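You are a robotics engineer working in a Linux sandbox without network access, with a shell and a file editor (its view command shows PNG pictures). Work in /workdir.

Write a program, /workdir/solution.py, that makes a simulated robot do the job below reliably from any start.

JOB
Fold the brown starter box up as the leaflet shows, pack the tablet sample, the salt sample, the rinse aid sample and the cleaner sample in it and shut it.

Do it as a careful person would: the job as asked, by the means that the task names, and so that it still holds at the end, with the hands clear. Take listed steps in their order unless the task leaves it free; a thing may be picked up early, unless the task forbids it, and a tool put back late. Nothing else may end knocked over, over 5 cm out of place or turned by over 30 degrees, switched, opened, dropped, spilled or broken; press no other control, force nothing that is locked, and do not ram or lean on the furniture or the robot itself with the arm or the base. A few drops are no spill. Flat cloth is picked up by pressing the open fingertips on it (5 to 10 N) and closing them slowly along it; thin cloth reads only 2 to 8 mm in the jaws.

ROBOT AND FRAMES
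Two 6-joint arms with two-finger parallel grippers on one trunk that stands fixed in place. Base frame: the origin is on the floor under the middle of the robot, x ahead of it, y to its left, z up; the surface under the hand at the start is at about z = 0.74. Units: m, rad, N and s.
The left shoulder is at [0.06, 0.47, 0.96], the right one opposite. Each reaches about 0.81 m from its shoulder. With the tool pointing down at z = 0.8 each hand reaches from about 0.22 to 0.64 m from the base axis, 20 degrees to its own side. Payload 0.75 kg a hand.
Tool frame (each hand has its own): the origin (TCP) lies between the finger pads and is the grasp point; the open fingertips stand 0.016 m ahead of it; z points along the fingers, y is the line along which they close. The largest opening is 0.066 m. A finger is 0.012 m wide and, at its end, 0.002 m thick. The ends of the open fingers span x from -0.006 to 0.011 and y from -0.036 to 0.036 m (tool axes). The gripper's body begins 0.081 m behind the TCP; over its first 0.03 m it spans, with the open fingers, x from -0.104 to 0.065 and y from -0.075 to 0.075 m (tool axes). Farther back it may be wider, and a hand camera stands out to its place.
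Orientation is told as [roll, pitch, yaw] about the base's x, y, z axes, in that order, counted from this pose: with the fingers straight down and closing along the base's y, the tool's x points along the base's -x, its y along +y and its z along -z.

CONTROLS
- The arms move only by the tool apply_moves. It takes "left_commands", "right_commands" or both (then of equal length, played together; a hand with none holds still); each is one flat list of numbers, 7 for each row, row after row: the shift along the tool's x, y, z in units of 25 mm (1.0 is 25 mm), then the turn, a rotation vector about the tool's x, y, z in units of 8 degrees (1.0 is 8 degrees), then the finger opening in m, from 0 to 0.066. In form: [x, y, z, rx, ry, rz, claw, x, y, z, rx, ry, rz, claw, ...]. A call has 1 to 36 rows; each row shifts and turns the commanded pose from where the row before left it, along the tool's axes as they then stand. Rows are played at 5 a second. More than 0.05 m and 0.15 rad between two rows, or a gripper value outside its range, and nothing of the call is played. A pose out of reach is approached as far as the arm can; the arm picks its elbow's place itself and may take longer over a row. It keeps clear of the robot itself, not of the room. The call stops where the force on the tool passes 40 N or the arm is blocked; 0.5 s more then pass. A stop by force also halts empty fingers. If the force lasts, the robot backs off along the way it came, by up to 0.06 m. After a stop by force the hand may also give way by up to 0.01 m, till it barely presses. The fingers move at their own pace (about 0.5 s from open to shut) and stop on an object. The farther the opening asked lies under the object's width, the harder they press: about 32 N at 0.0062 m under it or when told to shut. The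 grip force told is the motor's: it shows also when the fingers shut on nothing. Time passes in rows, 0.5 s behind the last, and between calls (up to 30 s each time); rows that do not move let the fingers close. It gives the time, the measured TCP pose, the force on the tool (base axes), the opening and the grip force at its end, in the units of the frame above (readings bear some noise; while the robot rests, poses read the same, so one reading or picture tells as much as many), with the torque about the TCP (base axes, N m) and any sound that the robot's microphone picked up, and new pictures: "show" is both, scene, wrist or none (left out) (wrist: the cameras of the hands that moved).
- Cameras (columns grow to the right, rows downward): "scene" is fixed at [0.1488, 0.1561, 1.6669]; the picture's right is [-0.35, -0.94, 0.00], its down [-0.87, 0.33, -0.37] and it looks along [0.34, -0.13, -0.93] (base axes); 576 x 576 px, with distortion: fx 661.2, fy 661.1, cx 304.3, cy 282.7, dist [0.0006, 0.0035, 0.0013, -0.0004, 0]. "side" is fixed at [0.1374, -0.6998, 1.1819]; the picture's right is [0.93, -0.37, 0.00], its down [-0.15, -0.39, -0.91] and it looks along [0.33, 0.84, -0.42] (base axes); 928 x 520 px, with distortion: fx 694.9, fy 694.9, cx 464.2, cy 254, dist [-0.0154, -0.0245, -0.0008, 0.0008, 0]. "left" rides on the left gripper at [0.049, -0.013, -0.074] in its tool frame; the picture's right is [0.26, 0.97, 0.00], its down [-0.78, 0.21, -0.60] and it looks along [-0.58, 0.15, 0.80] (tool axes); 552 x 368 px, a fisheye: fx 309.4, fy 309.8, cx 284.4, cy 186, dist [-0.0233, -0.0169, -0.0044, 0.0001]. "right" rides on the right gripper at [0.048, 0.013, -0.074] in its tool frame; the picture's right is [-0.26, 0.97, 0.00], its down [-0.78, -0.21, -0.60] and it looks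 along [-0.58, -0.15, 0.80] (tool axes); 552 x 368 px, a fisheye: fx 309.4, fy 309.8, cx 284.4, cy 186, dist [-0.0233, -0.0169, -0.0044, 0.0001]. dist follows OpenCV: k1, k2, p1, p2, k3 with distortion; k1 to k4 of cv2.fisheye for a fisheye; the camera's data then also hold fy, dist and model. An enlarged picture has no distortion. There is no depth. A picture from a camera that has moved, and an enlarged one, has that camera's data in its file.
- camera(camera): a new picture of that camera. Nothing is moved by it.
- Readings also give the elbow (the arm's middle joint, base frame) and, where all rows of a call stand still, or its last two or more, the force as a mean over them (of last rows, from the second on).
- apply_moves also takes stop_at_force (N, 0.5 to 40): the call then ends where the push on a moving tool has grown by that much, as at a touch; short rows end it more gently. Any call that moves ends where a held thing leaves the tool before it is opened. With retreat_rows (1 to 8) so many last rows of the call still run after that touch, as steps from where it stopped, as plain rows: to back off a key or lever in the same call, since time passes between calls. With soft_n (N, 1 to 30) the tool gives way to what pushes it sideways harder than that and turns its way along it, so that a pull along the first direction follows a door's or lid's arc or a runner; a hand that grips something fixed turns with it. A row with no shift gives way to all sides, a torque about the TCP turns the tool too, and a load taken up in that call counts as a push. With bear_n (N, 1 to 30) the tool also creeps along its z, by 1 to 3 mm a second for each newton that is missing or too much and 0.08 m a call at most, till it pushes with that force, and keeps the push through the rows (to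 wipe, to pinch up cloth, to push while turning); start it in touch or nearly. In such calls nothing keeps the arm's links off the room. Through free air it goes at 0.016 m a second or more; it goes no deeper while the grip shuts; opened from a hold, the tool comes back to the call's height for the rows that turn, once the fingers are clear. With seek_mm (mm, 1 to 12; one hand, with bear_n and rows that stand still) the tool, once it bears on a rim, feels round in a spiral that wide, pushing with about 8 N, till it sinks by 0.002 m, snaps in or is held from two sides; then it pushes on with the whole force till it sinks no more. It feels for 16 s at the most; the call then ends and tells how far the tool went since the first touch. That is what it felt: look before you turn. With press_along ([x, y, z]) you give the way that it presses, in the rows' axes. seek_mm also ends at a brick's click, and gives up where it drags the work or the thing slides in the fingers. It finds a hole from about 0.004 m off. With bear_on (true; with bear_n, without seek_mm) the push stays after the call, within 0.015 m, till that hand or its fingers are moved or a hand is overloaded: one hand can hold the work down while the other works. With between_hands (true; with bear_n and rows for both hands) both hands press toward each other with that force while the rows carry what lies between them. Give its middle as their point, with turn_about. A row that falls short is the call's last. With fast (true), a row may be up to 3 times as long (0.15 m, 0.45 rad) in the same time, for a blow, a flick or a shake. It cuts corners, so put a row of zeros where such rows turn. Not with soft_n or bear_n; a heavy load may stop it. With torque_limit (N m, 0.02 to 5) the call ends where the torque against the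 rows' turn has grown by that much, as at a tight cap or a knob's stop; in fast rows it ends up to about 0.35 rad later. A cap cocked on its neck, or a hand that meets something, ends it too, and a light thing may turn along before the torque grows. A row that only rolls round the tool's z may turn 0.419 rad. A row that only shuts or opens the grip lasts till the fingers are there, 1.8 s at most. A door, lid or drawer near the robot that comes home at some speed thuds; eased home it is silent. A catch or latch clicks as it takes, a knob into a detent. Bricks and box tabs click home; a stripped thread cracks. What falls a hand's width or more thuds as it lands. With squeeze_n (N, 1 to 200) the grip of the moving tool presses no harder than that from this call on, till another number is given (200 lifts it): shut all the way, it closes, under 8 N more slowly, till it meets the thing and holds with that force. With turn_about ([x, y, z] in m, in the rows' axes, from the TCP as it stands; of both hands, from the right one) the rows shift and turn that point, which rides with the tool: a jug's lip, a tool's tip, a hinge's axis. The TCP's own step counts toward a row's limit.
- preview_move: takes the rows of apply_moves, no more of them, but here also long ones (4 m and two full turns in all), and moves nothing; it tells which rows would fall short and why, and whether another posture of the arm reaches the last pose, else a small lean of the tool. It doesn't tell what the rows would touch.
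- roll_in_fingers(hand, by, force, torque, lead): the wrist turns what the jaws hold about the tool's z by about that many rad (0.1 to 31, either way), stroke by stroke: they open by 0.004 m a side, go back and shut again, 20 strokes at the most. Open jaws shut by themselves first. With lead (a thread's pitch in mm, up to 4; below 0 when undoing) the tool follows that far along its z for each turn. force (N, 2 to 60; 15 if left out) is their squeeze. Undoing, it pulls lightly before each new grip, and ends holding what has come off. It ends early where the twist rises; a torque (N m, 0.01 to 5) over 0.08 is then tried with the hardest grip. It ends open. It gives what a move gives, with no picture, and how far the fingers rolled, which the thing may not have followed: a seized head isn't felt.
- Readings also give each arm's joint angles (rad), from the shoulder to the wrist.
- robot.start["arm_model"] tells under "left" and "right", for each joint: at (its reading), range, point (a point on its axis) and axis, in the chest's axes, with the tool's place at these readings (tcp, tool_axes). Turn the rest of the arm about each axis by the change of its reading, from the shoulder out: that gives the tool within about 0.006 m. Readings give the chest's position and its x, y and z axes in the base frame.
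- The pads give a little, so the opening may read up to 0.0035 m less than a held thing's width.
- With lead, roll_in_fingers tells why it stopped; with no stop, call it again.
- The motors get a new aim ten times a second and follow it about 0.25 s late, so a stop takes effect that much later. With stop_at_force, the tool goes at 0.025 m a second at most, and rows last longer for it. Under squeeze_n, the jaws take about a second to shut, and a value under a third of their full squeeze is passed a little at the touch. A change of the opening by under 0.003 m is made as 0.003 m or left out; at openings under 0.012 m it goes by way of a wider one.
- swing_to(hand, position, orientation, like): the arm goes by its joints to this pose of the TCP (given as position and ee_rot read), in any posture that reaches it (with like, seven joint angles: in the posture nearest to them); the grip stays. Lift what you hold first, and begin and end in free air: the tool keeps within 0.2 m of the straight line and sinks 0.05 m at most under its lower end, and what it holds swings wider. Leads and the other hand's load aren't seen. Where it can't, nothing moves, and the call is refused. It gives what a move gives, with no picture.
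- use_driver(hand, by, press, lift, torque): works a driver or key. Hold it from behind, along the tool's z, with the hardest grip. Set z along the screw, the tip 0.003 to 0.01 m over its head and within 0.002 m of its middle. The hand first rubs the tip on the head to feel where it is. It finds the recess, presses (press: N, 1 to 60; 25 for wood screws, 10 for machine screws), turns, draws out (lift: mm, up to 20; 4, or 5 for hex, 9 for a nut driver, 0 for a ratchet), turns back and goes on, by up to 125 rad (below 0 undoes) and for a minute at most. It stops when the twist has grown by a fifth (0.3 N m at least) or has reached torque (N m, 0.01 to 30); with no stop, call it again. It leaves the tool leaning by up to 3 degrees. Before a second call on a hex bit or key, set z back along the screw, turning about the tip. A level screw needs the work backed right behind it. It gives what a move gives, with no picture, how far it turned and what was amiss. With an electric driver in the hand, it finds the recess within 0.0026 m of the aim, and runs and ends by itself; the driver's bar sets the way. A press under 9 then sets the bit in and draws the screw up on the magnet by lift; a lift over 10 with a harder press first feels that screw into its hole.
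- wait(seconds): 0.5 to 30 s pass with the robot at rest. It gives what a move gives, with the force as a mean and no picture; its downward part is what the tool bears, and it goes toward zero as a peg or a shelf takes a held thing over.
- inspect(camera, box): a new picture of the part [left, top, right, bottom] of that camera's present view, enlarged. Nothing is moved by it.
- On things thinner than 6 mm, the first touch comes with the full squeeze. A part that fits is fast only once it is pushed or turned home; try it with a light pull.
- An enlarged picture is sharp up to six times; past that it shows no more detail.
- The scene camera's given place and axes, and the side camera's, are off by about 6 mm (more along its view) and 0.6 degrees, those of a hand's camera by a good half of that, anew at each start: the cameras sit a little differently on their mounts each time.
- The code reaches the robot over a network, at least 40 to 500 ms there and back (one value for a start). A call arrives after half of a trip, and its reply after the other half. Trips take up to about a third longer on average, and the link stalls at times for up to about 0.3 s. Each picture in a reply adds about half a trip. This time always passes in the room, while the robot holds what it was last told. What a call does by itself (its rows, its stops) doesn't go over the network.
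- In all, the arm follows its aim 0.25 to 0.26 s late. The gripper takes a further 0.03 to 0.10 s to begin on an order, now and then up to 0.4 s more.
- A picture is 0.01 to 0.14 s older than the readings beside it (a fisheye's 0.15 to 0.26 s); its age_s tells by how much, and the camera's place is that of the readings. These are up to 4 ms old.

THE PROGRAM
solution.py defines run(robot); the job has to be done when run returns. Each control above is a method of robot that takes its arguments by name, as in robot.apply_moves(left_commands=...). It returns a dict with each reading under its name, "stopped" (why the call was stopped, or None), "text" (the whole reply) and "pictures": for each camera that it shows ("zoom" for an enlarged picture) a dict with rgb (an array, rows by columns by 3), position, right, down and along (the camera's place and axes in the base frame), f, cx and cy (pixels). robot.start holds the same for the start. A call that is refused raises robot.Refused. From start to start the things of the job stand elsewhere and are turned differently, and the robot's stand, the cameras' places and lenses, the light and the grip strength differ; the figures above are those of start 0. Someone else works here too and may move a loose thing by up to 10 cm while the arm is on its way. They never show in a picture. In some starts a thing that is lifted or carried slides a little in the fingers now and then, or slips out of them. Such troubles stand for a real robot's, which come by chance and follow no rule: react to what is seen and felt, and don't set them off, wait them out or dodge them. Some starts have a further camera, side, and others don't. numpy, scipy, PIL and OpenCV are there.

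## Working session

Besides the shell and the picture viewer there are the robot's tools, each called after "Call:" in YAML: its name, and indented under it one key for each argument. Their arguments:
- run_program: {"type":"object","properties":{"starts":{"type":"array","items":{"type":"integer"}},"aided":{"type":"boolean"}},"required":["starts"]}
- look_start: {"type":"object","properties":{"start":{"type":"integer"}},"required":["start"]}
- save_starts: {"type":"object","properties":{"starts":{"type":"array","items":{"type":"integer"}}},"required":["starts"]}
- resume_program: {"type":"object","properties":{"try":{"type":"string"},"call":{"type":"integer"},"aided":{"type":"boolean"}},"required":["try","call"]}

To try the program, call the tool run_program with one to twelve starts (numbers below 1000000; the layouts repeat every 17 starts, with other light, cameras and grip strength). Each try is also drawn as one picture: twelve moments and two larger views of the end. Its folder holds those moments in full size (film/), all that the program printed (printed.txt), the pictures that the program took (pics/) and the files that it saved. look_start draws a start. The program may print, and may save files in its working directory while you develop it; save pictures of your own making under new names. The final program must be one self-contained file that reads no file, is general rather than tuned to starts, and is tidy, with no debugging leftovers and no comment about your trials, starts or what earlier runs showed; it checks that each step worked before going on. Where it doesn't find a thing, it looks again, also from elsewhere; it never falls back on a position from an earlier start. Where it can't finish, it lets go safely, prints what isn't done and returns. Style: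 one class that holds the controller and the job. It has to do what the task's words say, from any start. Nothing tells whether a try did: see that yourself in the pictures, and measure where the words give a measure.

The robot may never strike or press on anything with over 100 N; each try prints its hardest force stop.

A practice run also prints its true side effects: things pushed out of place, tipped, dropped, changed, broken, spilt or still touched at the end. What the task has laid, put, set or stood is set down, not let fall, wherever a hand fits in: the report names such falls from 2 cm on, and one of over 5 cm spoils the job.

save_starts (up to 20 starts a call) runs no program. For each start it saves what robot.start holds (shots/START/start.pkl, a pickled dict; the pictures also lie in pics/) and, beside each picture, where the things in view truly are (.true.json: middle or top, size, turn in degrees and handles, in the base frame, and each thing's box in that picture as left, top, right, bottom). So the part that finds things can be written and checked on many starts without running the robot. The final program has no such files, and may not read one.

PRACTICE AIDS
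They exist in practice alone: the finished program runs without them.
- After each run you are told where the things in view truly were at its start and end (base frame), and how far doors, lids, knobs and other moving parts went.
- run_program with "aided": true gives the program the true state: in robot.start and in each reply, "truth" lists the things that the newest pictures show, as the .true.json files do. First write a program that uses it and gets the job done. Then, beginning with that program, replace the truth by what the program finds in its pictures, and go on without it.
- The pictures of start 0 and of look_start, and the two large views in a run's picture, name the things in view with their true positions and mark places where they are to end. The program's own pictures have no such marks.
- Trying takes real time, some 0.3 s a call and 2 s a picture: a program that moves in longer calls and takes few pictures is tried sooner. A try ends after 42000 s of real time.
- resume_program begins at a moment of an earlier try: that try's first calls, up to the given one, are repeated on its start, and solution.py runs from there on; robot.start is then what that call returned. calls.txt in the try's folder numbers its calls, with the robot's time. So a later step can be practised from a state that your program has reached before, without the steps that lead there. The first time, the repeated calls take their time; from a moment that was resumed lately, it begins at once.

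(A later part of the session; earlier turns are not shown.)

Call:
run_program:
  starts: [1,2,4,5,6,8,9,12,13,15]
  aided: true

```text
start 1: the program ran to its end; ended at 1771 s after 948 calls; force stops 0; side effects: none; picture: runs/104_start1/film.png
truly, at the start (base frame, m): brown starter box middle [0.405, 0.105, 0.741], turned 176.0 degrees; tablet sample middle [0.585, 0.256, 0.749], turned -92.0 degrees; brown starter box inside top [0.404, 0.104, 0.743], turned 176.0 degrees; salt sample middle [0.627, 0.126, 0.749], turned -14.0 degrees; rinse aid sample middle [0.592, -0.025, 0.749], turned 100.0 degrees; cleaner sample middle [0.61, -0.139, 0.749], turned -23.0 degrees; brown starter box right lid wing middle [0.287, -0.073, 0.741], turned to 0.0 degrees (shut 90.0, open 0.0); brown starter box lid middle [0.391, -0.078, 0.741], turned to 0.0 degrees (shut 90.0, open 0.0); brown starter box lid flap middle [0.385, -0.162, 0.741], turned to 0.0 degrees (shut 90.0, open 0.0); brown starter box back wall middle [0.398, 0.011, 0.741], turned to -0.0 degrees (shut 90.0, open 0.0); brown starter box right back ear middle [0.284, 0.02, 0.741], turned to 0.0 degrees (shut 90.0, open 0.0); brown starter box left lid wing middle [0.495, -0.088, 0.741], turned to 0.0 degrees (shut 90.0, open 0.0); brown starter box front wall middle [0.411, 0.199, 0.741], turned to -0.0 degrees (shut 90.0, open 0.0); brown starter box wall top middle [0.413, 0.225, 0.741], turned to -0.0 degrees (shut 90.0, open 0.0); brown starter box right front ear middle [0.298, 0.21, 0.741], turned to -0.0 degrees (shut 90.0, open 0.0); brown starter box inner wall middle [0.415, 0.25, 0.741], turned to 0.0 degrees (shut 90.0, open 0.0)
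truly, at the end (base frame, m): brown starter box middle [0.395, 0.014, 0.741], turned 180.0 degrees; tablet sample middle [0.585, 0.256, 0.749], turned -92.0 degrees; brown starter box inside top [0.395, 0.013, 0.743], turned 180.0 degrees; salt sample middle [0.627, 0.126, 0.749], turned -14.0 degrees; rinse aid sample middle [0.592, -0.025, 0.749], turned 100.0 degrees; cleaner sample middle [0.61, -0.139, 0.749], turned -23.0 degrees; yellow strainer middle [0.348, 0.425, 0.75], turned -90.0 degrees; brass hose adapter middle [0.358, 0.362, 0.759], turned -90.0 degrees; green flow restrictor middle [0.353, 0.48, 0.746], turned -90.0 degrees; bamboo tray middle [0.419, -0.425, 0.751], turned -89.0 degrees; orange coil middle [0.446, 0.461, 0.755], turned -95.0 degrees; blue coil middle [0.446, 0.379, 0.755], turned -83.0 degrees; brown starter box lid flap middle [0.394, -0.253, 0.746], turned to 0.4 degrees (shut 90.0, open 0.0); inlet valve body middle [0.452, 0.59, 0.765], turned -90.0 degrees; black yoke middle [0.533, 0.42, 0.75], turned -86.0 degrees; brown starter box right lid wing middle [0.291, -0.171, 0.745], turned to 0.7 degrees (shut 90.0, open 0.0)
truly, parts that move: brown starter box right lid wing turns from 90 (shut) to 0 (open) degrees: 0 at the start, 0 to 2.8 on the way, 0.7 at the end; brown starter box lid turns from 90 (shut) to 0 (open) degrees: 0 at the start, -0.9 to 1.5 on the way, -0.4 at the end; brown starter box lid flap turns from 90 (shut) to 0 (open) degrees: 0 at the start, 0 to 0.4 on the way, 0.4 at the end; brown starter box back wall turns from 90 (shut) to 0 (open) degrees: -0 at the start, -0.2 to 13.2 on the way, 1.7 at the end; brown starter box right back ear turns from 90 (shut) to 0 (open) degrees: 0 at the start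, -52.8 to 132.7 on the way, 77.5 at the end; brown starter box left lid wing turns from 90 (shut) to 0 (open) degrees: 0 at the start, 0 to 4.4 on the way, 1.4 at the end; brown starter box front wall turns from 90 (shut) to 0 (open) degrees: -0 at the start, -0.1 to 90.7 on the way, 24.2 at the end; brown starter box wall top turns from 90 (shut) to 0 (open) degrees: -0 at the start, -0 to 97.9 on the way, 38.6 at the end
EXC

start 2: the program ran to its end; ended at 1551 s after 956 calls; force stops 0; side effects: none; picture: runs/104_start2/film.png
truly, at the start (base frame, m): brown starter box middle [0.418, -0.124, 0.741], turned -179.0 degrees; tablet sample middle [0.667, 0.157, 0.749], turned -34.0 degrees; brown starter box inside top [0.418, -0.126, 0.743], turned -179.0 degrees; salt sample middle [0.63, -0.095, 0.749], turned -176.0 degrees; rinse aid sample middle [0.554, 0.07, 0.749], turned 153.0 degrees; cleaner sample middle [0.67, -0.219, 0.749], turned 61.0 degrees; brown starter box inner wall middle [0.416, 0.021, 0.741], turned to 0.0 degrees (shut 90.0, open 0.0); brown starter box wall top middle [0.416, -0.004, 0.741], turned to -0.0 degrees (shut 90.0, open 0.0); brown starter box right front ear middle [0.302, -0.029, 0.741], turned to -0.0 degrees (shut 90.0, open 0.0); brass hose adapter middle [0.358, 0.212, 0.759], turned -90.0 degrees; brown starter box front wall middle [0.416, -0.03, 0.741], turned to -0.0 degrees (shut 90.0, open 0.0); brown starter box right side middle [0.304, -0.126, 0.741], turned to 0.0 degrees (shut 90.0, open 0.0); brown starter box right back ear middle [0.305, -0.22, 0.741], turned to 0.0 degrees (shut 90.0, open 0.0); blue coil middle [0.446, 0.229, 0.755], turned -83.0 degrees; brown starter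 box back wall middle [0.419, -0.219, 0.741], turned to -0.0 degrees (shut 90.0, open 0.0); yellow strainer middle [0.348, 0.275, 0.75], turned -90.0 degrees
truly, at the end (base frame, m): brown starter box middle [0.398, -0.025, 0.742], turned 179.0 degrees; tablet sample middle [0.667, 0.157, 0.749], turned -34.0 degrees; brown starter box inside top [0.398, -0.027, 0.743], turned 179.0 degrees; salt sample middle [0.63, -0.095, 0.749], turned -176.0 degrees; rinse aid sample middle [0.582, 0.077, 0.749], turned 125.0 degrees; cleaner sample middle [0.67, -0.219, 0.749], turned 61.0 degrees; green flow restrictor middle [0.353, 0.33, 0.746], turned -90.0 degrees; inlet valve body middle [0.452, 0.44, 0.765], turned -90.0 degrees; yellow strainer middle [0.348, 0.275, 0.75], turned -90.0 degrees; brown starter box lid flap middle [0.392, -0.293, 0.742], turned to 0.0 degrees (shut 90.0, open 0.0); orange coil middle [0.446, 0.311, 0.755], turned -95.0 degrees; bamboo tray middle [0.423, -0.563, 0.751], turned -90.0 degrees; steel plunger middle [0.433, 0.588, 0.765], turned -90.0 degrees; brass hose adapter middle [0.358, 0.212, 0.759], turned -90.0 degrees; plunger block middle [0.433, 0.61, 0.748], turned -90.0 degrees; brown starter box right lid wing middle [0.29, -0.209, 0.742], turned to 1.1 degrees (shut 90.0, open 0.0)
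truly, parts that move: brown starter box inner wall turns from 90 (shut) to 0 (open) degrees: 0 at the start, -1.4 to 109.6 on the way, 63 at the end; brown starter box wall top turns from 90 (shut) to 0 (open) degrees: -0 at the start, -0 to 97.8 on the way, 56.4 at the end; brown starter box right front ear turns from 90 (shut) to 0 (open) degrees: -0 at the start, -67.3 to 124.6 on the way, 85.8 at the end; brown starter box front wall turns from 90 (shut) to 0 (open) degrees: -0 at the start, -0 to 90.7 on the way, 25.8 at the end; brown starter box right side turns from 90 (shut) to 0 (open) degrees: 0 at the start, 0 to 157.2 on the way, 90.7 at the end; brown starter box right back ear turns from 90 (shut) to 0 (open) degrees: 0 at the start, -67.3 to 132.4 on the way, 76.8 at the end; brown starter box back wall turns from 90 (shut) to 0 (open) degrees: -0 at the start, -0.3 to 12.5 on the way, -0 at the end; brown starter box right lid wing turns from 90 (shut) to 0 (open) degrees: 0 at the start, 0 to 5.6 on the way, 1.1 at the end
EXC

start 4: the program ran to its end; ended at 1787 s after 1158 calls; force stops 0; side effects: none; picture: runs/104_start4/film.png
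truly, at the start (base frame, m): brown starter box middle [0.368, -0.049, 0.741], turned 151.0 degrees; tablet sample middle [0.554, 0.244, 0.749], turned 157.0 degrees; brown starter box inside top [0.367, -0.05, 0.743], turned 151.0 degrees; salt sample middle [0.619, 0.115, 0.749], turned 91.0 degrees; rinse aid sample middle [0.547, -0.094, 0.749], turned 59.0 degrees; cleaner sample middle [0.665, -0.121, 0.749], turned 89.0 degrees; brown starter box right front ear middle [0.315, 0.091, 0.741], turned to -0.0 degrees (shut 90.0, open 0.0); brown starter box inner wall middle [0.438, 0.079, 0.741], turned to 0.0 degrees (shut 90.0, open 0.0); brown starter box wall top middle [0.426, 0.057, 0.741], turned to 0.0 degrees (shut 90.0, open 0.0); brass hose adapter middle [0.358, 0.312, 0.759], turned -90.0 degrees; brown starter box front wall middle [0.413, 0.034, 0.741], turned to -0.0 degrees (shut 90.0, open 0.0); blue coil middle [0.446, 0.329, 0.755], turned -83.0 degrees; brown starter box back wall middle [0.322, -0.131, 0.741], turned to -0.0 degrees (shut 90.0, open 0.0); brown starter box right side middle [0.268, 0.006, 0.741], turned to 0.0 degrees (shut 90.0, open 0.0); yellow strainer middle [0.348, 0.375, 0.75], turned -90.0 degrees; brown starter box lid middle [0.28, -0.209, 0.741], turned to 0.0 degrees (shut 90.0, open 0.0)
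truly, at the end (base frame, m): brown starter box middle [0.393, 0.073, 0.741], turned 177.0 degrees; tablet sample middle [0.425, 0.093, 0.752], turned 86.0 degrees; brown starter box inside top [0.393, 0.071, 0.743], turned 177.0 degrees; salt sample middle [0.363, 0.099, 0.752], turned 86.0 degrees; rinse aid sample middle [0.424, 0.034, 0.752], turned -3.0 degrees; cleaner sample middle [0.354, 0.042, 0.752], turned -4.0 degrees; green flow restrictor middle [0.353, 0.43, 0.746], turned -90.0 degrees; yellow strainer middle [0.348, 0.375, 0.75], turned -90.0 degrees; brass hose adapter middle [0.358, 0.312, 0.759], turned -90.0 degrees; bamboo tray middle [0.423, -0.463, 0.751], turned -90.0 degrees; orange coil middle [0.446, 0.411, 0.755], turned -95.0 degrees; blue coil middle [0.446, 0.329, 0.755], turned -83.0 degrees; inlet valve body middle [0.452, 0.54, 0.765], turned -90.0 degrees; black yoke middle [0.533, 0.37, 0.75], turned -86.0 degrees; brown starter box right front ear middle [0.334, 0.145, 0.764], turned to 89.6 degrees (shut 90.0, open 0.0); steel plunger middle [0.433, 0.688, 0.765], turned -90.0 degrees
truly, parts that move: brown starter box right front ear turns from 90 (shut) to 0 (open) degrees: -0 at the start, -73 to 124.5 on the way, 89.6 at the end; brown starter box inner wall turns from 90 (shut) to 0 (open) degrees: 0 at the start, -1.4 to 109.9 on the way, 98.3 at the end; brown starter box wall top turns from 90 (shut) to 0 (open) degrees: 0 at the start, 0 to 97.9 on the way, 80.7 at the end; brown starter box front wall turns from 90 (shut) to 0 (open) degrees: -0 at the start, -0 to 90.7 on the way, 89.4 at the end; brown starter box back wall turns from 90 (shut) to 0 (open) degrees: -0 at the start, -1.3 to 90.5 on the way, 87.7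 at the end; brown starter box right side turns from 90 (shut) to 0 (open) degrees: 0 at the start, 0 to 159 on the way, 89.2 at the end; brown starter box lid turns from 90 (shut) to 0 (open) degrees: 0 at the start, -0.1 to 93 on the way, 93 at the end; brown starter box right back ear turns from 90 (shut) to 0 (open) degrees: 0 at the start, -72.9 to 132.5 on the way, 89.4 at the end

start 5: the program ran to its end; ended at 1548 s after 957 calls; force stops 0; side effects: none; picture: runs/104_start5/film.png
truly, at the start (base frame, m): brown starter box middle [0.378, -0.123, 0.741], turned -1.0 degrees; tablet sample middle [0.614, 0.151, 0.749], turned -50.0 degrees; brown starter box inside top [0.378, -0.122, 0.743], turned -1.0 degrees; salt sample middle [0.561, 0.038, 0.749], turned -157.0 degrees; rinse aid sample middle [0.602, -0.102, 0.749], turned -140.0 degrees; cleaner sample middle [0.658, -0.312, 0.749], turned -125.0 degrees; brown starter box inner wall middle [0.376, -0.269, 0.741], turned to 0.0 degrees (shut 90.0, open 0.0); brown starter box wall top middle [0.376, -0.244, 0.741], turned to -0.0 degrees (shut 90.0, open 0.0); brown starter box front wall middle [0.377, -0.218, 0.741], turned to -0.0 degrees (shut 90.0, open 0.0); brown starter box right front ear middle [0.491, -0.221, 0.741], turned to -0.0 degrees (shut 90.0, open 0.0); brown starter box left lid wing middle [0.276, 0.064, 0.741], turned to 0.0 degrees (shut 90.0, open 0.0); brown starter box left front ear middle [0.263, -0.219, 0.741], turned to -0.0 degrees (shut 90.0, open 0.0); brown starter box lid middle [0.38, 0.06, 0.741], turned to 0.0 degrees (shut 90.0, open 0.0); brown starter box left back ear middle [0.265, -0.029, 0.741], turned to 0.0 degrees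 (shut 90.0, open 0.0); brown starter box right side middle [0.492, -0.125, 0.741], turned to 0.0 degrees (shut 90.0, open 0.0); brown starter box lid flap middle [0.38, 0.144, 0.741], turned to 0.0 degrees (shut 90.0, open 0.0)
truly, at the end (base frame, m): brown starter box middle [0.405, -0.106, 0.741], turned 2.0 degrees; tablet sample middle [0.614, 0.151, 0.749], turned -50.0 degrees; brown starter box inside top [0.405, -0.105, 0.743], turned 2.0 degrees; salt sample middle [0.575, 0.034, 0.749], turned -152.0 degrees; rinse aid sample middle [0.602, -0.102, 0.749], turned -140.0 degrees; cleaner sample middle [0.658, -0.312, 0.749], turned -125.0 degrees; green flow restrictor middle [0.353, 0.33, 0.746], turned -90.0 degrees; inlet valve body middle [0.452, 0.44, 0.765], turned -90.0 degrees; yellow strainer middle [0.348, 0.275, 0.75], turned -90.0 degrees; orange coil middle [0.446, 0.311, 0.755], turned -95.0 degrees; bamboo tray middle [0.423, -0.563, 0.751], turned -90.0 degrees; steel plunger middle [0.433, 0.588, 0.765], turned -90.0 degrees; brown starter box inner wall middle [0.409, -0.213, 0.787], turned to 48.4 degrees (shut 90.0, open 0.0); brass hose adapter middle [0.358, 0.212, 0.759], turned -90.0 degrees; brown starter box wall top middle [0.41, -0.22, 0.764], turned to 39.3 degrees (shut 90.0, open 0.0); plunger block middle [0.433, 0.61, 0.748], turned -90.0 degrees
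truly, parts that move: brown starter box inner wall turns from 90 (shut) to 0 (open) degrees: 0 at the start, -1.4 to 111.5 on the way, 48.4 at the end; brown starter box wall top turns from 90 (shut) to 0 (open) degrees: -0 at the start, -0 to 97.6 on the way, 39.3 at the end; brown starter box front wall turns from 90 (shut) to 0 (open) degrees: -0 at the start, -0.1 to 90.6 on the way, 24.7 at the end; brown starter box right front ear turns from 90 (shut) to 0 (open) degrees: -0 at the start, -38.1 to 131.3 on the way, 76.2 at the end; brown starter box left lid wing turns from 90 (shut) to 0 (open) degrees: 0 at the start, 0 to 2.3 on the way, 0.6 at the end; brown starter box left front ear turns from 90 (shut) to 0 (open) degrees: -0 at the start, -75.1 to 132 on the way, 76.9 at the end; brown starter box lid turns from 90 (shut) to 0 (open) degrees: 0 at the start, -1 to 1.3 on the way, -0.3 at the end; brown starter box left back ear turns from 90 (shut) to 0 (open) degrees: 0 at the start, -75 to 132.5 on the way, 76.9 at the end
EXC

start 6: the program ran to its end; ended at 1465 s after 967 calls; force stops 0; side effects: none; picture: runs/104_start6/film.png
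truly, at the start (base frame, m): brown starter box middle [0.399, 0.09, 0.741], turned 160.0 degrees; tablet sample middle [0.622, 0.137, 0.749], turned 44.0 degrees; brown starter box inside top [0.399, 0.089, 0.743], turned 160.0 degrees; salt sample middle [0.639, 0.243, 0.749], turned -158.0 degrees; rinse aid sample middle [0.593, -0.091, 0.749], turned 31.0 degrees; cleaner sample middle [0.556, -0.172, 0.749], turned 140.0 degrees; brown starter box left lid wing middle [0.432, -0.12, 0.741], turned to 0.0 degrees (shut 90.0, open 0.0); brown starter box lid flap middle [0.306, -0.161, 0.741], turned to 0.0 degrees (shut 90.0, open 0.0); brown starter box lid middle [0.335, -0.082, 0.741], turned to -0.0 degrees (shut 90.0, open 0.0); brown starter box left back ear middle [0.473, -0.037, 0.741], turned to 0.0 degrees (shut 90.0, open 0.0); brown starter box back wall middle [0.366, 0.002, 0.741], turned to -0.0 degrees (shut 90.0, open 0.0); brown starter box right lid wing middle [0.237, -0.048, 0.741], turned to 0.0 degrees (shut 90.0, open 0.0); brown starter box left side middle [0.506, 0.05, 0.741], turned to 0.0 degrees (shut 90.0, open 0.0); brass hose adapter middle [0.358, 0.312, 0.759], turned -90.0 degrees; brown starter box right back ear middle [0.26, 0.042, 0.741], turned to 0.0 degrees (shut 90.0, open 0.0); brown starter box right front ear middle [0.326, 0.221, 0.741], turned to -0.0 degrees (shut 90.0, open 0.0)
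truly, at the end (base frame, m): brown starter box middle [0.397, 0.017, 0.742], turned 180.0 degrees; tablet sample middle [0.622, 0.137, 0.749], turned 44.0 degrees; brown starter box inside top [0.397, 0.015, 0.743], turned 180.0 degrees; salt sample middle [0.639, 0.243, 0.749], turned -158.0 degrees; rinse aid sample middle [0.593, -0.091, 0.749], turned 31.0 degrees; cleaner sample middle [0.581, -0.175, 0.749], turned 133.0 degrees; green flow restrictor middle [0.353, 0.43, 0.746], turned -90.0 degrees; yellow strainer middle [0.348, 0.375, 0.75], turned -90.0 degrees; brass hose adapter middle [0.358, 0.312, 0.759], turned -90.0 degrees; bamboo tray middle [0.423, -0.463, 0.751], turned -90.0 degrees; orange coil middle [0.446, 0.411, 0.755], turned -95.0 degrees; blue coil middle [0.446, 0.329, 0.755], turned -83.0 degrees; inlet valve body middle [0.452, 0.54, 0.765], turned -90.0 degrees; brown starter box lid flap middle [0.395, -0.251, 0.742], turned to 0.0 degrees (shut 90.0, open 0.0); black yoke middle [0.533, 0.37, 0.75], turned -86.0 degrees; brown starter box right lid wing middle [0.292, -0.169, 0.742], turned to 1.2 degrees (shut 90.0, open 0.0)
truly, parts that move: brown starter box left lid wing turns from 90 (shut) to 0 (open) degrees: 0 at the start, 0 to 5.2 on the way, 1.2 at the end; brown starter box lid flap turns from 90 (shut) to 0 (open) degrees: 0 at the start, 0 to 0 on the way, 0 at the end; brown starter box lid turns from 90 (shut) to 0 (open) degrees: -0 at the start, -0.1 to 1.4 on the way, 0 at the end; brown starter box left back ear turns from 90 (shut) to 0 (open) degrees: 0 at the start, -30.9 to 136 on the way, 77.2 at the end; brown starter box back wall turns from 90 (shut) to 0 (open) degrees: -0 at the start, -0.2 to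 11.3 on the way, -0 at the end; brown starter box right lid wing turns from 90 (shut) to 0 (open) degrees: 0 at the start, 0 to 2.4 on the way, 1.2 at the end; brown starter box left side turns from 90 (shut) to 0 (open) degrees: 0 at the start, 0 to 147.4 on the way, 87.4 at the end; brown starter box right back ear turns from 90 (shut) to 0 (open) degrees: 0 at the start, -65.3 to 131.3 on the way, 75.9 at the end
EXC

start 8: the program ran to its end; ended at 1565 s after 970 calls; force stops 0; side effects: none; picture: runs/104_start8/film.png
truly, at the start (base frame, m): brown starter box middle [0.368, -0.008, 0.741], turned -156.0 degrees; tablet sample middle [0.673, -0.124, 0.749], turned 150.0 degrees; brown starter box inside top [0.368, -0.009, 0.743], turned -156.0 degrees; salt sample middle [0.525, 0.195, 0.749], turned 36.0 degrees; rinse aid sample middle [0.59, -0.015, 0.749], turned -23.0 degrees; cleaner sample middle [0.63, -0.212, 0.749], turned -139.0 degrees; brown starter box left front ear middle [0.433, 0.127, 0.741], turned to -0.0 degrees (shut 90.0, open 0.0); brown starter box right lid wing middle [0.348, -0.22, 0.741], turned to 0.0 degrees (shut 90.0, open 0.0); brown starter box lid middle [0.442, -0.176, 0.741], turned to 0.0 degrees (shut 90.0, open 0.0); brown starter box wall top middle [0.319, 0.102, 0.741], turned to -0.0 degrees (shut 90.0, open 0.0); brown starter box front wall middle [0.329, 0.078, 0.741], turned to -0.0 degrees (shut 90.0, open 0.0); brown starter box inner wall middle [0.309, 0.125, 0.741], turned to 0.0 degrees (shut 90.0, open 0.0); brown starter box right back ear middle [0.301, -0.14, 0.741], turned to 0.0 degrees (shut 90.0, open 0.0); brown starter box back wall middle [0.406, -0.094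, 0.741], turned to -0.0 degrees (shut 90.0, open 0.0); brown starter box left side middle [0.472, 0.038, 0.741], turned to 0.0 degrees (shut 90.0, open 0.0); brown starter box lid flap middle [0.476, -0.253, 0.741], turned to 0.0 degrees (shut 90.0, open 0.0)
truly, at the end (base frame, m): brown starter box middle [0.399, 0.006, 0.742], turned -179.0 degrees; tablet sample middle [0.673, -0.124, 0.749], turned 150.0 degrees; brown starter box inside top [0.399, 0.004, 0.743], turned -179.0 degrees; salt sample middle [0.553, 0.201, 0.749], turned 46.0 degrees; rinse aid sample middle [0.603, -0.015, 0.749], turned -20.0 degrees; cleaner sample middle [0.63, -0.212, 0.749], turned -139.0 degrees; green flow restrictor middle [0.353, 0.43, 0.746], turned -90.0 degrees; yellow strainer middle [0.348, 0.375, 0.75], turned -90.0 degrees; brass hose adapter middle [0.358, 0.312, 0.759], turned -90.0 degrees; bamboo tray middle [0.423, -0.463, 0.751], turned -90.0 degrees; orange coil middle [0.445, 0.411, 0.755], turned -95.0 degrees; blue coil middle [0.445, 0.329, 0.755], turned -83.0 degrees; inlet valve body middle [0.452, 0.54, 0.765], turned -90.0 degrees; brown starter box lid flap middle [0.402, -0.262, 0.742], turned to 0.0 degrees (shut 90.0, open 0.0); black yoke middle [0.533, 0.37, 0.75], turned -86.0 degrees; brown starter box right lid wing middle [0.297, -0.181, 0.742], turned to 1.2 degrees (shut 90.0, open 0.0)
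truly, parts that move: brown starter box left front ear turns from 90 (shut) to 0 (open) degrees: -0 at the start, -59.5 to 130.7 on the way, 82.4 at the end; brown starter box right lid wing turns from 90 (shut) to 0 (open) degrees: 0 at the start, 0 to 1.4 on the way, 1.2 at the end; brown starter box lid turns from 90 (shut) to 0 (open) degrees: 0 at the start, -0.1 to 0.2 on the way, 0 at the end; brown starter box wall top turns from 90 (shut) to 0 (open) degrees: -0 at the start, -0 to 97.8 on the way, 54.1 at the end; brown starter box front wall turns from 90 (shut) to 0 (open) degrees: -0 at the start, -0 to 90.7 on the way, 18.7 at the end; brown starter box inner wall turns from 90 (shut) to 0 (open) degrees: 0 at the start, -1.4 to 109.3 on the way, 60.9 at the end; brown starter box right back ear turns from 90 (shut) to 0 (open) degrees: 0 at the start, -57.8 to 134.2 on the way, 77.9 at the end; brown starter box back wall turns from 90 (shut) to 0 (open) degrees: -0 at the start, -0.1 to 12.2 on the way, -0 at the end
EXC

start 9: the program ran to its end; ended at 1823 s after 1183 calls; force stops 0; side effects: none; picture: runs/104_start9/film.png
truly, at the start (base frame, m): brown starter box middle [0.445, 0.059, 0.741], turned 27.0 degrees; tablet sample middle [0.657, 0.218, 0.749], turned 3.0 degrees; brown starter box inside top [0.444, 0.061, 0.743], turned 27.0 degrees; salt sample middle [0.657, 0.123, 0.749], turned 34.0 degrees; rinse aid sample middle [0.592, -0.12, 0.749], turned -135.0 degrees; cleaner sample middle [0.677, -0.156, 0.749], turned -76.0 degrees; brown starter box lid middle [0.362, 0.223, 0.741], turned to -0.0 degrees (shut 90.0, open 0.0); brown starter box right lid wing middle [0.454, 0.272, 0.741],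 turned to 0.0 degrees (shut 90.0, open 0.0); brass hose adapter middle [0.408, 0.362, 0.759], turned -90.0 degrees; brown starter box back wall middle [0.402, 0.144, 0.741], turned to -0.0 degrees (shut 90.0, open 0.0); brown starter box lid flap middle [0.325, 0.299, 0.741], turned to 0.0 degrees (shut 90.0, open 0.0); brown starter box right back ear middle [0.504, 0.194, 0.741], turned to 0.0 degrees (shut 90.0, open 0.0); brown starter box left lid wing middle [0.268, 0.179, 0.741], turned to 0.0 degrees (shut 90.0, open 0.0); blue coil middle [0.496, 0.379, 0.755], turned -83.0 degrees; yellow strainer middle [0.398, 0.425, 0.75], turned -90.0 degrees; brown starter box left back ear middle [0.301, 0.092, 0.741], turned to 0.0 degrees (shut 90.0, open 0.0)
truly, at the end (base frame, m): brown starter box middle [0.385, -0.064, 0.741], turned 0.0 degrees; tablet sample middle [0.355, -0.086, 0.752], turned -90.0 degrees; brown starter box inside top [0.385, -0.062, 0.743], turned 0.0 degrees; salt sample middle [0.415, -0.085, 0.752], turned -91.0 degrees; rinse aid sample middle [0.356, -0.034, 0.752], turned 1.0 degrees; cleaner sample middle [0.416, -0.029, 0.752], turned 180.0 degrees; yellow strainer middle [0.398, 0.425, 0.75], turned -90.0 degrees; brass hose adapter middle [0.408, 0.362, 0.759], turned -90.0 degrees; green flow restrictor middle [0.403, 0.48, 0.746], turned -90.0 degrees; bamboo tray middle [0.473, -0.413, 0.751], turned -90.0 degrees; orange coil middle [0.496, 0.461, 0.755], turned -95.0 degrees; blue coil middle [0.496, 0.379, 0.755], turned -83.0 degrees; inlet valve body middle [0.502, 0.59, 0.765], turned -90.0 degrees; black yoke middle [0.583, 0.42, 0.75], turned -86.0 degrees; brown starter box wall top middle [0.384, -0.132, 0.787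], turned to 80.8 degrees (shut 90.0, open 0.0); brown starter box left front ear middle [0.321, -0.132, 0.764], turned to 89.6 degrees (shut 90.0, open 0.0)
truly, parts that move: brown starter box lid turns from 90 (shut) to 0 (open) degrees: -0 at the start, -0.4 to 93.7 on the way, 93.7 at the end; brown starter box right lid wing turns from 90 (shut) to 0 (open) degrees: 0 at the start, 0 to 170 on the way, 100.5 at the end; brown starter box back wall turns from 90 (shut) to 0 (open) degrees: -0 at the start, -2.9 to 90.6 on the way, 87.3 at the end; brown starter box lid flap turns from 90 (shut) to 0 (open) degrees: 0 at the start, 0 to 112.1 on the way, 86 at the end; brown starter box right back ear turns from 90 (shut) to 0 (open) degrees: 0 at the start, -60.2 to 134.2 on the way, 89.4 at the end; brown starter box left lid wing turns from 90 (shut) to 0 (open) degrees: 0 at the start, 0 to 158.4 on the way, 91.5 at the end; brown starter box left back ear turns from 90 (shut) to 0 (open) degrees: 0 at the start, -27.7 to 139.6 on the way, 89.5 at the end; brown starter box left side turns from 90 (shut) to 0 (open) degrees: 0 at the start, -0.1 to 146 on the way, 89.3 at the end

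start 12: the program ran to its end; ended at 1828 s after 1116 calls; force stops 0; side effects: none; picture: runs/104_start12/film.png
truly, at the start (base frame, m): brown starter box middle [0.428, 0.08, 0.741], turned 171.0 degrees; tablet sample middle [0.618, 0.274, 0.749], turned -47.0 degrees; brown starter box inside top [0.428, 0.078, 0.743], turned 171.0 degrees; salt sample middle [0.638, 0.182, 0.749], turned 92.0 degrees; rinse aid sample middle [0.638, -0.112, 0.749], turned 176.0 degrees; cleaner sample middle [0.628, 0.062, 0.749], turned -57.0 degrees; brown starter box right lid wing middle [0.296, -0.088, 0.741], turned to 0.0 degrees (shut 90.0, open 0.0); brown starter box lid middle [0.4, -0.101, 0.741], turned to -0.0 degrees (shut 90.0, open 0.0); brown starter box right back ear middle [0.301, 0.005, 0.741], turned to 0.0 degrees (shut 90.0, open 0.0); brown starter box back wall middle [0.413, -0.013, 0.741], turned to -0.0 degrees (shut 90.0, open 0.0); brown starter box lid flap middle [0.387, -0.185, 0.741], turned to 0.0 degrees (shut 90.0, open 0.0); brown starter box left lid wing middle [0.502, -0.12, 0.741], turned to 0.0 degrees (shut 90.0, open 0.0); brown starter box right front ear middle [0.33, 0.193, 0.741], turned to -0.0 degrees (shut 90.0, open 0.0); brass hose adapter middle [0.358, 0.362, 0.759], turned -90.0 degrees; brown starter box right side middle [0.315, 0.098, 0.741], turned to 0.0 degrees (shut 90.0, open 0.0); brown starter box left back ear middle [0.526, -0.03, 0.741], turned to 0.0 degrees (shut 90.0, open 0.0)
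truly, at the end (base frame, m): brown starter box middle [0.396, 0.071, 0.741], turned 176.0 degrees; tablet sample middle [0.428, 0.09, 0.752], turned -95.0 degrees; brown starter box inside top [0.396, 0.069, 0.743], turned 176.0 degrees; salt sample middle [0.363, 0.098, 0.752], turned 83.0 degrees; rinse aid sample middle [0.426, 0.032, 0.752], turned 175.0 degrees; cleaner sample middle [0.361, 0.037, 0.752], turned 175.0 degrees; yellow strainer middle [0.348, 0.425, 0.75], turned -90.0 degrees; brass hose adapter middle [0.358, 0.362, 0.759], turned -90.0 degrees; green flow restrictor middle [0.353, 0.48, 0.746], turned -90.0 degrees; bamboo tray middle [0.423, -0.413, 0.751], turned -90.0 degrees; orange coil middle [0.446, 0.461, 0.755], turned -95.0 degrees; blue coil middle [0.446, 0.379, 0.755], turned -83.0 degrees; inlet valve body middle [0.452, 0.59, 0.765], turned -90.0 degrees; black yoke middle [0.533, 0.42, 0.75], turned -86.0 degrees; brown starter box right front ear middle [0.338, 0.144, 0.764], turned to 89.6 degrees (shut 90.0, open 0.0); brown starter box wall top middle [0.401, 0.139, 0.787], turned to 80.9 degrees (shut 90.0, open 0.0)
truly, parts that move: brown starter box right lid wing turns from 90 (shut) to 0 (open) degrees: 0 at the start, 0 to 154.3 on the way, 87.5 at the end; brown starter box lid turns from 90 (shut) to 0 (open) degrees: -0 at the start, -0.1 to 93.4 on the way, 93.4 at the end; brown starter box right back ear turns from 90 (shut) to 0 (open) degrees: 0 at the start, -52.3 to 131.2 on the way, 89.4 at the end; brown starter box back wall turns from 90 (shut) to 0 (open) degrees: -0 at the start, -2.9 to 90.6 on the way, 87.3 at the end; brown starter box lid flap turns from 90 (shut) to 0 (open) degrees: 0 at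 the start, 0 to 114.2 on the way, 86.2 at the end; brown starter box left lid wing turns from 90 (shut) to 0 (open) degrees: 0 at the start, 0 to 172 on the way, 102.2 at the end; brown starter box right front ear turns from 90 (shut) to 0 (open) degrees: -0 at the start, -52.4 to 135.9 on the way, 89.6 at the end; brown starter box right side turns from 90 (shut) to 0 (open) degrees: 0 at the start, 0 to 152.7 on the way, 89.2 at the end

start 13: the program ran to its end; ended at 1901 s after 979 calls; force stops 2, the hardest at 41 N; side effects: none; picture: runs/104_start13/film.png
truly, at the start (base frame, m): brown starter box middle [0.407, -0.02, 0.741], turned 153.0 degrees; tablet sample middle [0.592, 0.169, 0.749], turned -118.0 degrees; brown starter box inside top [0.407, -0.021, 0.743], turned 153.0 degrees; salt sample middle [0.6, -0.082, 0.749], turned 4.0 degrees; rinse aid sample middle [0.615, -0.185, 0.749], turned 9.0 degrees; cleaner sample middle [0.632, -0.266, 0.749], turned 26.0 degrees; brown starter box left lid wing middle [0.416, -0.233, 0.741], turned to 0.0 degrees (shut 90.0, open 0.0); brown starter box lid flap middle [0.286, -0.258, 0.741], turned to 0.0 degrees (shut 90.0, open 0.0); brown starter box lid middle [0.324, -0.183, 0.741], turned to -0.0 degrees (shut 90.0, open 0.0); brown starter box left back ear middle [0.466, -0.155, 0.741], turned to 0.0 degrees (shut 90.0, open 0.0); brown starter box back wall middle [0.365, -0.104, 0.741], turned to -0.0 degrees (shut 90.0, open 0.0); brown starter box right side middle [0.306, 0.032, 0.741], turned to 0.0 degrees (shut 90.0, open 0.0); brown starter box right lid wing middle [0.23, -0.138, 0.741], turned to 0.0 degrees (shut 90.0, open 0.0); brown starter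 box right front ear middle [0.35, 0.118, 0.741], turned to -0.0 degrees (shut 90.0, open 0.0); brass hose adapter middle [0.358, 0.212, 0.759], turned -90.0 degrees; brown starter box right back ear middle [0.263, -0.051, 0.741], turned to 0.0 degrees (shut 90.0, open 0.0)
truly, at the end (base frame, m): brown starter box middle [0.409, -0.019, 0.742], turned -175.0 degrees; tablet sample middle [0.592, 0.169, 0.749], turned -118.0 degrees; brown starter box inside top [0.409, -0.021, 0.743], turned -175.0 degrees; salt sample middle [0.6, -0.082, 0.749], turned 4.0 degrees; rinse aid sample middle [0.615, -0.185, 0.749], turned 9.0 degrees; cleaner sample middle [0.632, -0.266, 0.749], turned 26.0 degrees; green flow restrictor middle [0.353, 0.33, 0.746], turned -90.0 degrees; inlet valve body middle [0.452, 0.44, 0.765], turned -90.0 degrees; yellow strainer middle [0.348, 0.275, 0.75], turned -90.0 degrees; bamboo tray middle [0.423, -0.563, 0.751], turned -90.0 degrees; orange coil middle [0.446, 0.311, 0.755], turned -95.0 degrees; brown starter box lid flap middle [0.431, -0.286, 0.742], turned to 0.1 degrees (shut 90.0, open 0.0); brass hose adapter middle [0.358, 0.212, 0.759], turned -90.0 degrees; brown starter box right lid wing middle [0.32, -0.213, 0.742], turned to 1.1 degrees (shut 90.0, open 0.0); blue coil middle [0.446, 0.229, 0.755], turned -83.0 degrees; brown starter box lid middle [0.424, -0.202, 0.741], turned to -0.0 degrees (shut 90.0, open 0.0)
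truly, parts that move: brown starter box left lid wing turns from 90 (shut) to 0 (open) degrees: 0 at the start, 0 to 10.9 on the way, 1.4 at the end; brown starter box lid flap turns from 90 (shut) to 0 (open) degrees: 0 at the start, 0 to 0.2 on the way, 0.1 at the end; brown starter box lid turns from 90 (shut) to 0 (open) degrees: -0 at the start, -0 to 1.6 on the way, -0 at the end; brown starter box left back ear turns from 90 (shut) to 0 (open) degrees: 0 at the start, -22.5 to 137.1 on the way, 80.2 at the end; brown starter box back wall turns from 90 (shut) to 0 (open) degrees: -0 at the start, -0.4 to 12.6 on the way, -0 at the end; brown starter box right side turns from 90 (shut) to 0 (open) degrees: 0 at the start, 0 to 148.7 on the way, 87.3 at the end; brown starter box right lid wing turns from 90 (shut) to 0 (open) degrees: 0 at the start, 0 to 5.7 on the way, 1.1 at the end; brown starter box right front ear turns from 90 (shut) to 0 (open) degrees: -0 at the start, -37.1 to 129.1 on the way, 77.9 at the end
EXC

start 15: the program ran to its end; ended at 2297 s after 1281 calls; force stops 1, the hardest at 42 N; side effects: none; picture: runs/104_start15/film.png
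truly, at the start (base frame, m): brown starter box middle [0.42, 0.073, 0.741], turned 152.0 degrees; tablet sample middle [0.622, 0.22, 0.749], turned 5.0 degrees; brown starter box inside top [0.419, 0.071, 0.743], turned 152.0 degrees; salt sample middle [0.669, 0.13, 0.749], turned 85.0 degrees; rinse aid sample middle [0.623, -0.113, 0.749], turned 171.0 degrees; cleaner sample middle [0.59, -0.037, 0.749], turned 52.0 degrees; brown starter box right front ear middle [0.364, 0.211, 0.741], turned to -0.0 degrees (shut 90.0, open 0.0); brown starter box wall top middle [0.476, 0.179, 0.741], turned to 0.0 degrees (shut 90.0, open 0.0); brown starter box inner wall middle [0.487, 0.202, 0.741], turned to 0.0 degrees (shut 90.0, open 0.0); brown starter box front wall middle [0.464, 0.156, 0.741], turned to -0.0 degrees (shut 90.0, open 0.0); brown starter box lid middle [0.335, -0.09, 0.741], turned to 0.0 degrees (shut 90.0, open 0.0); brown starter box right side middle [0.319, 0.126, 0.741], turned to 0.0 degrees (shut 90.0, open 0.0); brown starter box lid flap middle [0.296, -0.165, 0.741], turned to 0.0 degrees (shut 90.0, open 0.0); brown starter box back wall middle [0.376, -0.011, 0.741], turned to -0.0 degrees (shut 90.0, open 0.0); brass hose adapter middle [0.358, 0.412, 0.759], turned -90.0 degrees; brown starter box left lid wing middle [0.426, -0.14, 0.741], turned to 0.0 degrees (shut 90.0, open 0.0)
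truly, at the end (base frame, m): brown starter box middle [0.382, 0.102, 0.741], turned 174.0 degrees; tablet sample middle [0.415, 0.121, 0.752], turned 84.0 degrees; brown starter box inside top [0.382, 0.1, 0.743], turned 174.0 degrees; salt sample middle [0.352, 0.127, 0.752], turned 82.0 degrees; rinse aid sample middle [0.411, 0.063, 0.752], turned 175.0 degrees; cleaner sample middle [0.343, 0.07, 0.752], turned -6.0 degrees; brass hose adapter middle [0.358, 0.412, 0.759], turned -90.0 degrees; yellow strainer middle [0.348, 0.475, 0.75], turned -90.0 degrees; green flow restrictor middle [0.353, 0.53, 0.746], turned -90.0 degrees; blue coil middle [0.446, 0.429, 0.755], turned -83.0 degrees; bamboo tray middle [0.423, -0.363, 0.751], turned -90.0 degrees; orange coil middle [0.446, 0.511, 0.755], turned -95.0 degrees; black yoke middle [0.533, 0.47, 0.75], turned -86.0 degrees; brown starter box right front ear middle [0.326, 0.176, 0.765], turned to 89.6 degrees (shut 90.0, open 0.0); brown starter box wall top middle [0.389, 0.17, 0.787], turned to 80.6 degrees (shut 90.0, open 0.0); inlet valve body middle [0.452, 0.64, 0.765], turned -90.0 degrees
truly, parts that move: brown starter box right front ear turns from 90 (shut) to 0 (open) degrees: -0 at the start, -70.5 to 126.6 on the way, 89.6 at the end; brown starter box wall top turns from 90 (shut) to 0 (open) degrees: 0 at the start, 0 to 97.6 on the way, 80.6 at the end; brown starter box inner wall turns from 90 (shut) to 0 (open) degrees: 0 at the start, -1.4 to 109.5 on the way, 98.4 at the end; brown starter box front wall turns from 90 (shut) to 0 (open) degrees: -0 at the start, -0 to 90.7 on the way, 89.4 at the end; brown starter box lid turns from 90 (shut) to 0 (open) degrees: 0 at the start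, -0.3 to 79.2 on the way, 38.3 at the end; brown starter box right side turns from 90 (shut) to 0 (open) degrees: 0 at the start, 0 to 158.2 on the way, 88.7 at the end; brown starter box lid flap turns from 90 (shut) to 0 (open) degrees: 0 at the start, 0 to 114.2 on the way, 45.7 at the end; brown starter box back wall turns from 90 (shut) to 0 (open) degrees: -0 at the start, -2.6 to 45.1 on the way, 9.4 at the end
EXC
```

```bash
cd /workdir; python3 dev/brief.py 10
```

```text
104_start1 0cal 1d 2pry:side+8 3pry:side+15 4d 5F:side+91 6d 7d 8T:side-13 9F:side-91 10E:ear-78 11E:rear-79 12d 13E:ear+79 14E:rear+78 15pry:top7 16pry:front18,top10,inner1 17F:front48 STOP(left) 18ROLL:front52,top57,inner64,side+89,side-90 STOP(left) STOP(left) 19ROLL:front15,top27,inner43,back3,side+87,side-84 BACK 20F:front24 21F:front 22F:front 23F:front 24F:front 25d 26F:front 27F:front 28F:front UNFINISHED
104_start12 0cal 1d 2pry:side+8 3pry:side+15 4d 5F:side+90 6d 7T:side-16 8F:side-86 9E:ear-75 10E:rear-79 11d 12E:ear+79 13E:rear+76 14pry:top7 15pry:front17,top10,inner1 16F:front48 STOP(left) click 17ROLL:front89,top81,inner98,side+89,side-89 18d 19T:wing+16 20F:wing+92 21d 22T:wing-17 23F:wing-103 24d 25T:flap17 26F:flap66 PRINT packing the rinse aid sample: the rinse aid sample is no longer where it was 27P:rin BACK 28P:rin 29pull:cle(l31) 30P:cle 31P:tab 32P:sal 33raise_back:back16,lid14,wing+88 34raise_back:back26,flap57,wing+85 35shut_lid:back87,lid93,flap86,wing+88 DONE
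104_start13 0cal 1d 2d 3pry:side+7(l23) 4d 5pry:side+16 6d 7F:side+88 8d 9T:side-15 10F:side-86 11E:ear-76 12E:rear-80 13d 14E:ear+76 15E:rear+80 16pry:top7 17pry:front16,top10,inner1 18F:front47 STOP 19ROLL:front52,top56,inner62,side+88,side-88 BACK STOP 20ROLL:top37,side-86 BACK 21ROLL:front13,inner54 22d 23F:front24 24F:front 25F:front 26F:front 27F:front 28F:front 29F:front UNFINISHED
104_start15 0cal 1d 2d 3pry:side+8(r19) 4pry:side+15 5d 6F:side+94 7d 8T:side-16(r26[0,0,0,9]) 9F:side-86 10E:ear-78 11E:rear-80 12d 13E:ear+74(l43) 14E:rear+76 15pry:top10 16pry:front16,top12,inner1 17F:front47 STOP(left) STOP(left) click 18ROLL:front89,top80,inner98,side+89,side-89 19d 20T:wing+17 21F:wing+95 22d 23T:wing-17 24F:wing-103 25d 26T:flap17 27F:flap66 28P:rin(r16) 29pull:cle(r41[0,0,15,0]) 30pull:cle(r26[0,0,9,0]) 31P:cle(r22[0,0,7,0]) 32P:tab 33pull:sal(l18) 34P:sal 35raise_back:lid29,flap53,wing+93 36raise_back:lid34 37raise_back:back5,lid28,flap33 38raise_back:back18,lid31 STOP 39raise_back:back9,lid38,flap46 BACK UNFINISHED
104_start2 0cal 1d 2pry:side+8 3pry:side+15(l17[0,0,1,0]) 4d 5F:side+93 6d 7T:side-16 8F:side-86 9E:ear-77 10E:rear-76 11d 12E:ear+72 13E:rear+77(r26) 14pry:top4 15pry:front17,top7,inner1 16F:front48 STOP(left) STOP(left) 17ROLL:front90,top70,inner106,side+90,side-88 18pry 19pry:front40,top56,inner56,side-85 20ROLL:front31,inner63 21ROLL:front14,top52 22d 23F:front26 24F:front16 25F:front26 26F:front19 27F:front26 UNFINISHED
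104_start4 0cal 1d 2d 3pry:side+7(r16) 4pry:side+15(r17[0,0,1,0]) 5d 6F:side+94(r29[0,0,0,9]) 7d 8T:side-16(r21[0,0,0,4]) 9F:side-87 10E:ear-76 11E:rear-76 12d 13E:ear+72(l21) 14E:rear+77 15pry:top5 16pry:front18,top8,inner1 17F:front48 STOP(left) STOP(left) click 18ROLL:front89,top81,inner98,side+90,side-89 19d 20T:wing+16 21F:wing+94 22d 23T:wing-17 24F:wing-103 25T:flap17 26d 27F:flap66 28P:rin 29pull:cle(r16) 30P:cle 31P:tab 32pull:sal(l26[0,0,4,0]) STOP(left) 33P:sal BACK 34P:sal 35raise_back:back15,lid14,wing+89 36raise_back:back25,flap53 37shut_lid:back88,lid93,flap87 DONE
104_start5 0cal 1pry:side-11 2d 3F:side-16 4F:side-95 5d 6d 7T:side+16(l17) 8F:side+88 9E:ear+76 10E:rear+79 11d body 12E:ear-75(r26[0,11,0,0]) 13E:rear-75 14pry:top10 15pry:front16,top13,inner1 16F:front47 STOP(left) 17ROLL:front51,top56,inner64,side+88,side-89(l15) STOP(left) STOP(left) STOP(left) STOP(left) 18ROLL:front15,top28,inner35,back6,side+82(l15) BACK 19F:front25 20F:front 21F:front 22F:front 23F:front 24F:front 25d 26F:front 27F:front UNFINISHED
104_start6 0cal 1d 2pry:side+13 3d 4F:side+93 5d 6T:side-16 7F:side-87 8d 9E:ear-76 10d 11E:rear-77 12d 13E:ear+73(l23) 14E:rear+76 15pry:top7 16pry:front16,top10,inner1 17F:front48 STOP(left) 18ROLL:front90,top70,inner106,side+89,side-90 19pry 20pry:front40,top57,inner57,side-86 21ROLL:front24,top49,side+86 22F:front36 23ROLL:front15,top53,side+88 24F:front27 25F:front16 26d 27F:front26(r16[0,0,2,0]) 28F:front19(r16[0,0,3,0]) UNFINISHED
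104_start8 0cal 1d 2d 3pry:side+8(r20[0,0,2,0]) 4pry:side+15 5d 6F:side+91 7d 8T:side-16 9F:side-92 10d 11E:ear-76 12E:rear-77 13d 14E:ear+74(l18) 15E:rear+78 16pry:top5 17pry:front17,top8,inner1 18F:front49 STOP(left) STOP(left) 19ROLL:front90,top70,inner106,side+89,side-90 20pry:front52,top54,inner63 STOP(left) STOP(left) 21ROLL:front17,top51,inner56 22d 23F:front29 24F:front18 25F:front29 26F:front20 27F:front29 28F:front18 29d UNFINISHED
104_start9 0cal 1d 2d 3pry:side-13 4d 5F:side-86 6d 7T:side+16 8F:side+92 9d 10E:ear+75 11E:rear+78 12d STOP(left) 13E:ear-71 14d 15E:rear-81 16pry:top7 17pry:front16,top10,inner1 18F:front47 STOP(left) STOP(left) click 19ROLL:front89,top81,inner98,side+90,side-89 20d 21T:wing-16 22F:wing-94 23d 24T:wing+17 25F:wing+101 26d 27T:flap17 28F:flap64 29P:rin 30pull:cle(r17) 31P:cle 32P:tab 33pull:sal 34P:sal(l19[0,0,4,0]) 35raise_back:back26,wing-92 36shut_lid:back87,lid94,flap86 DONE
```

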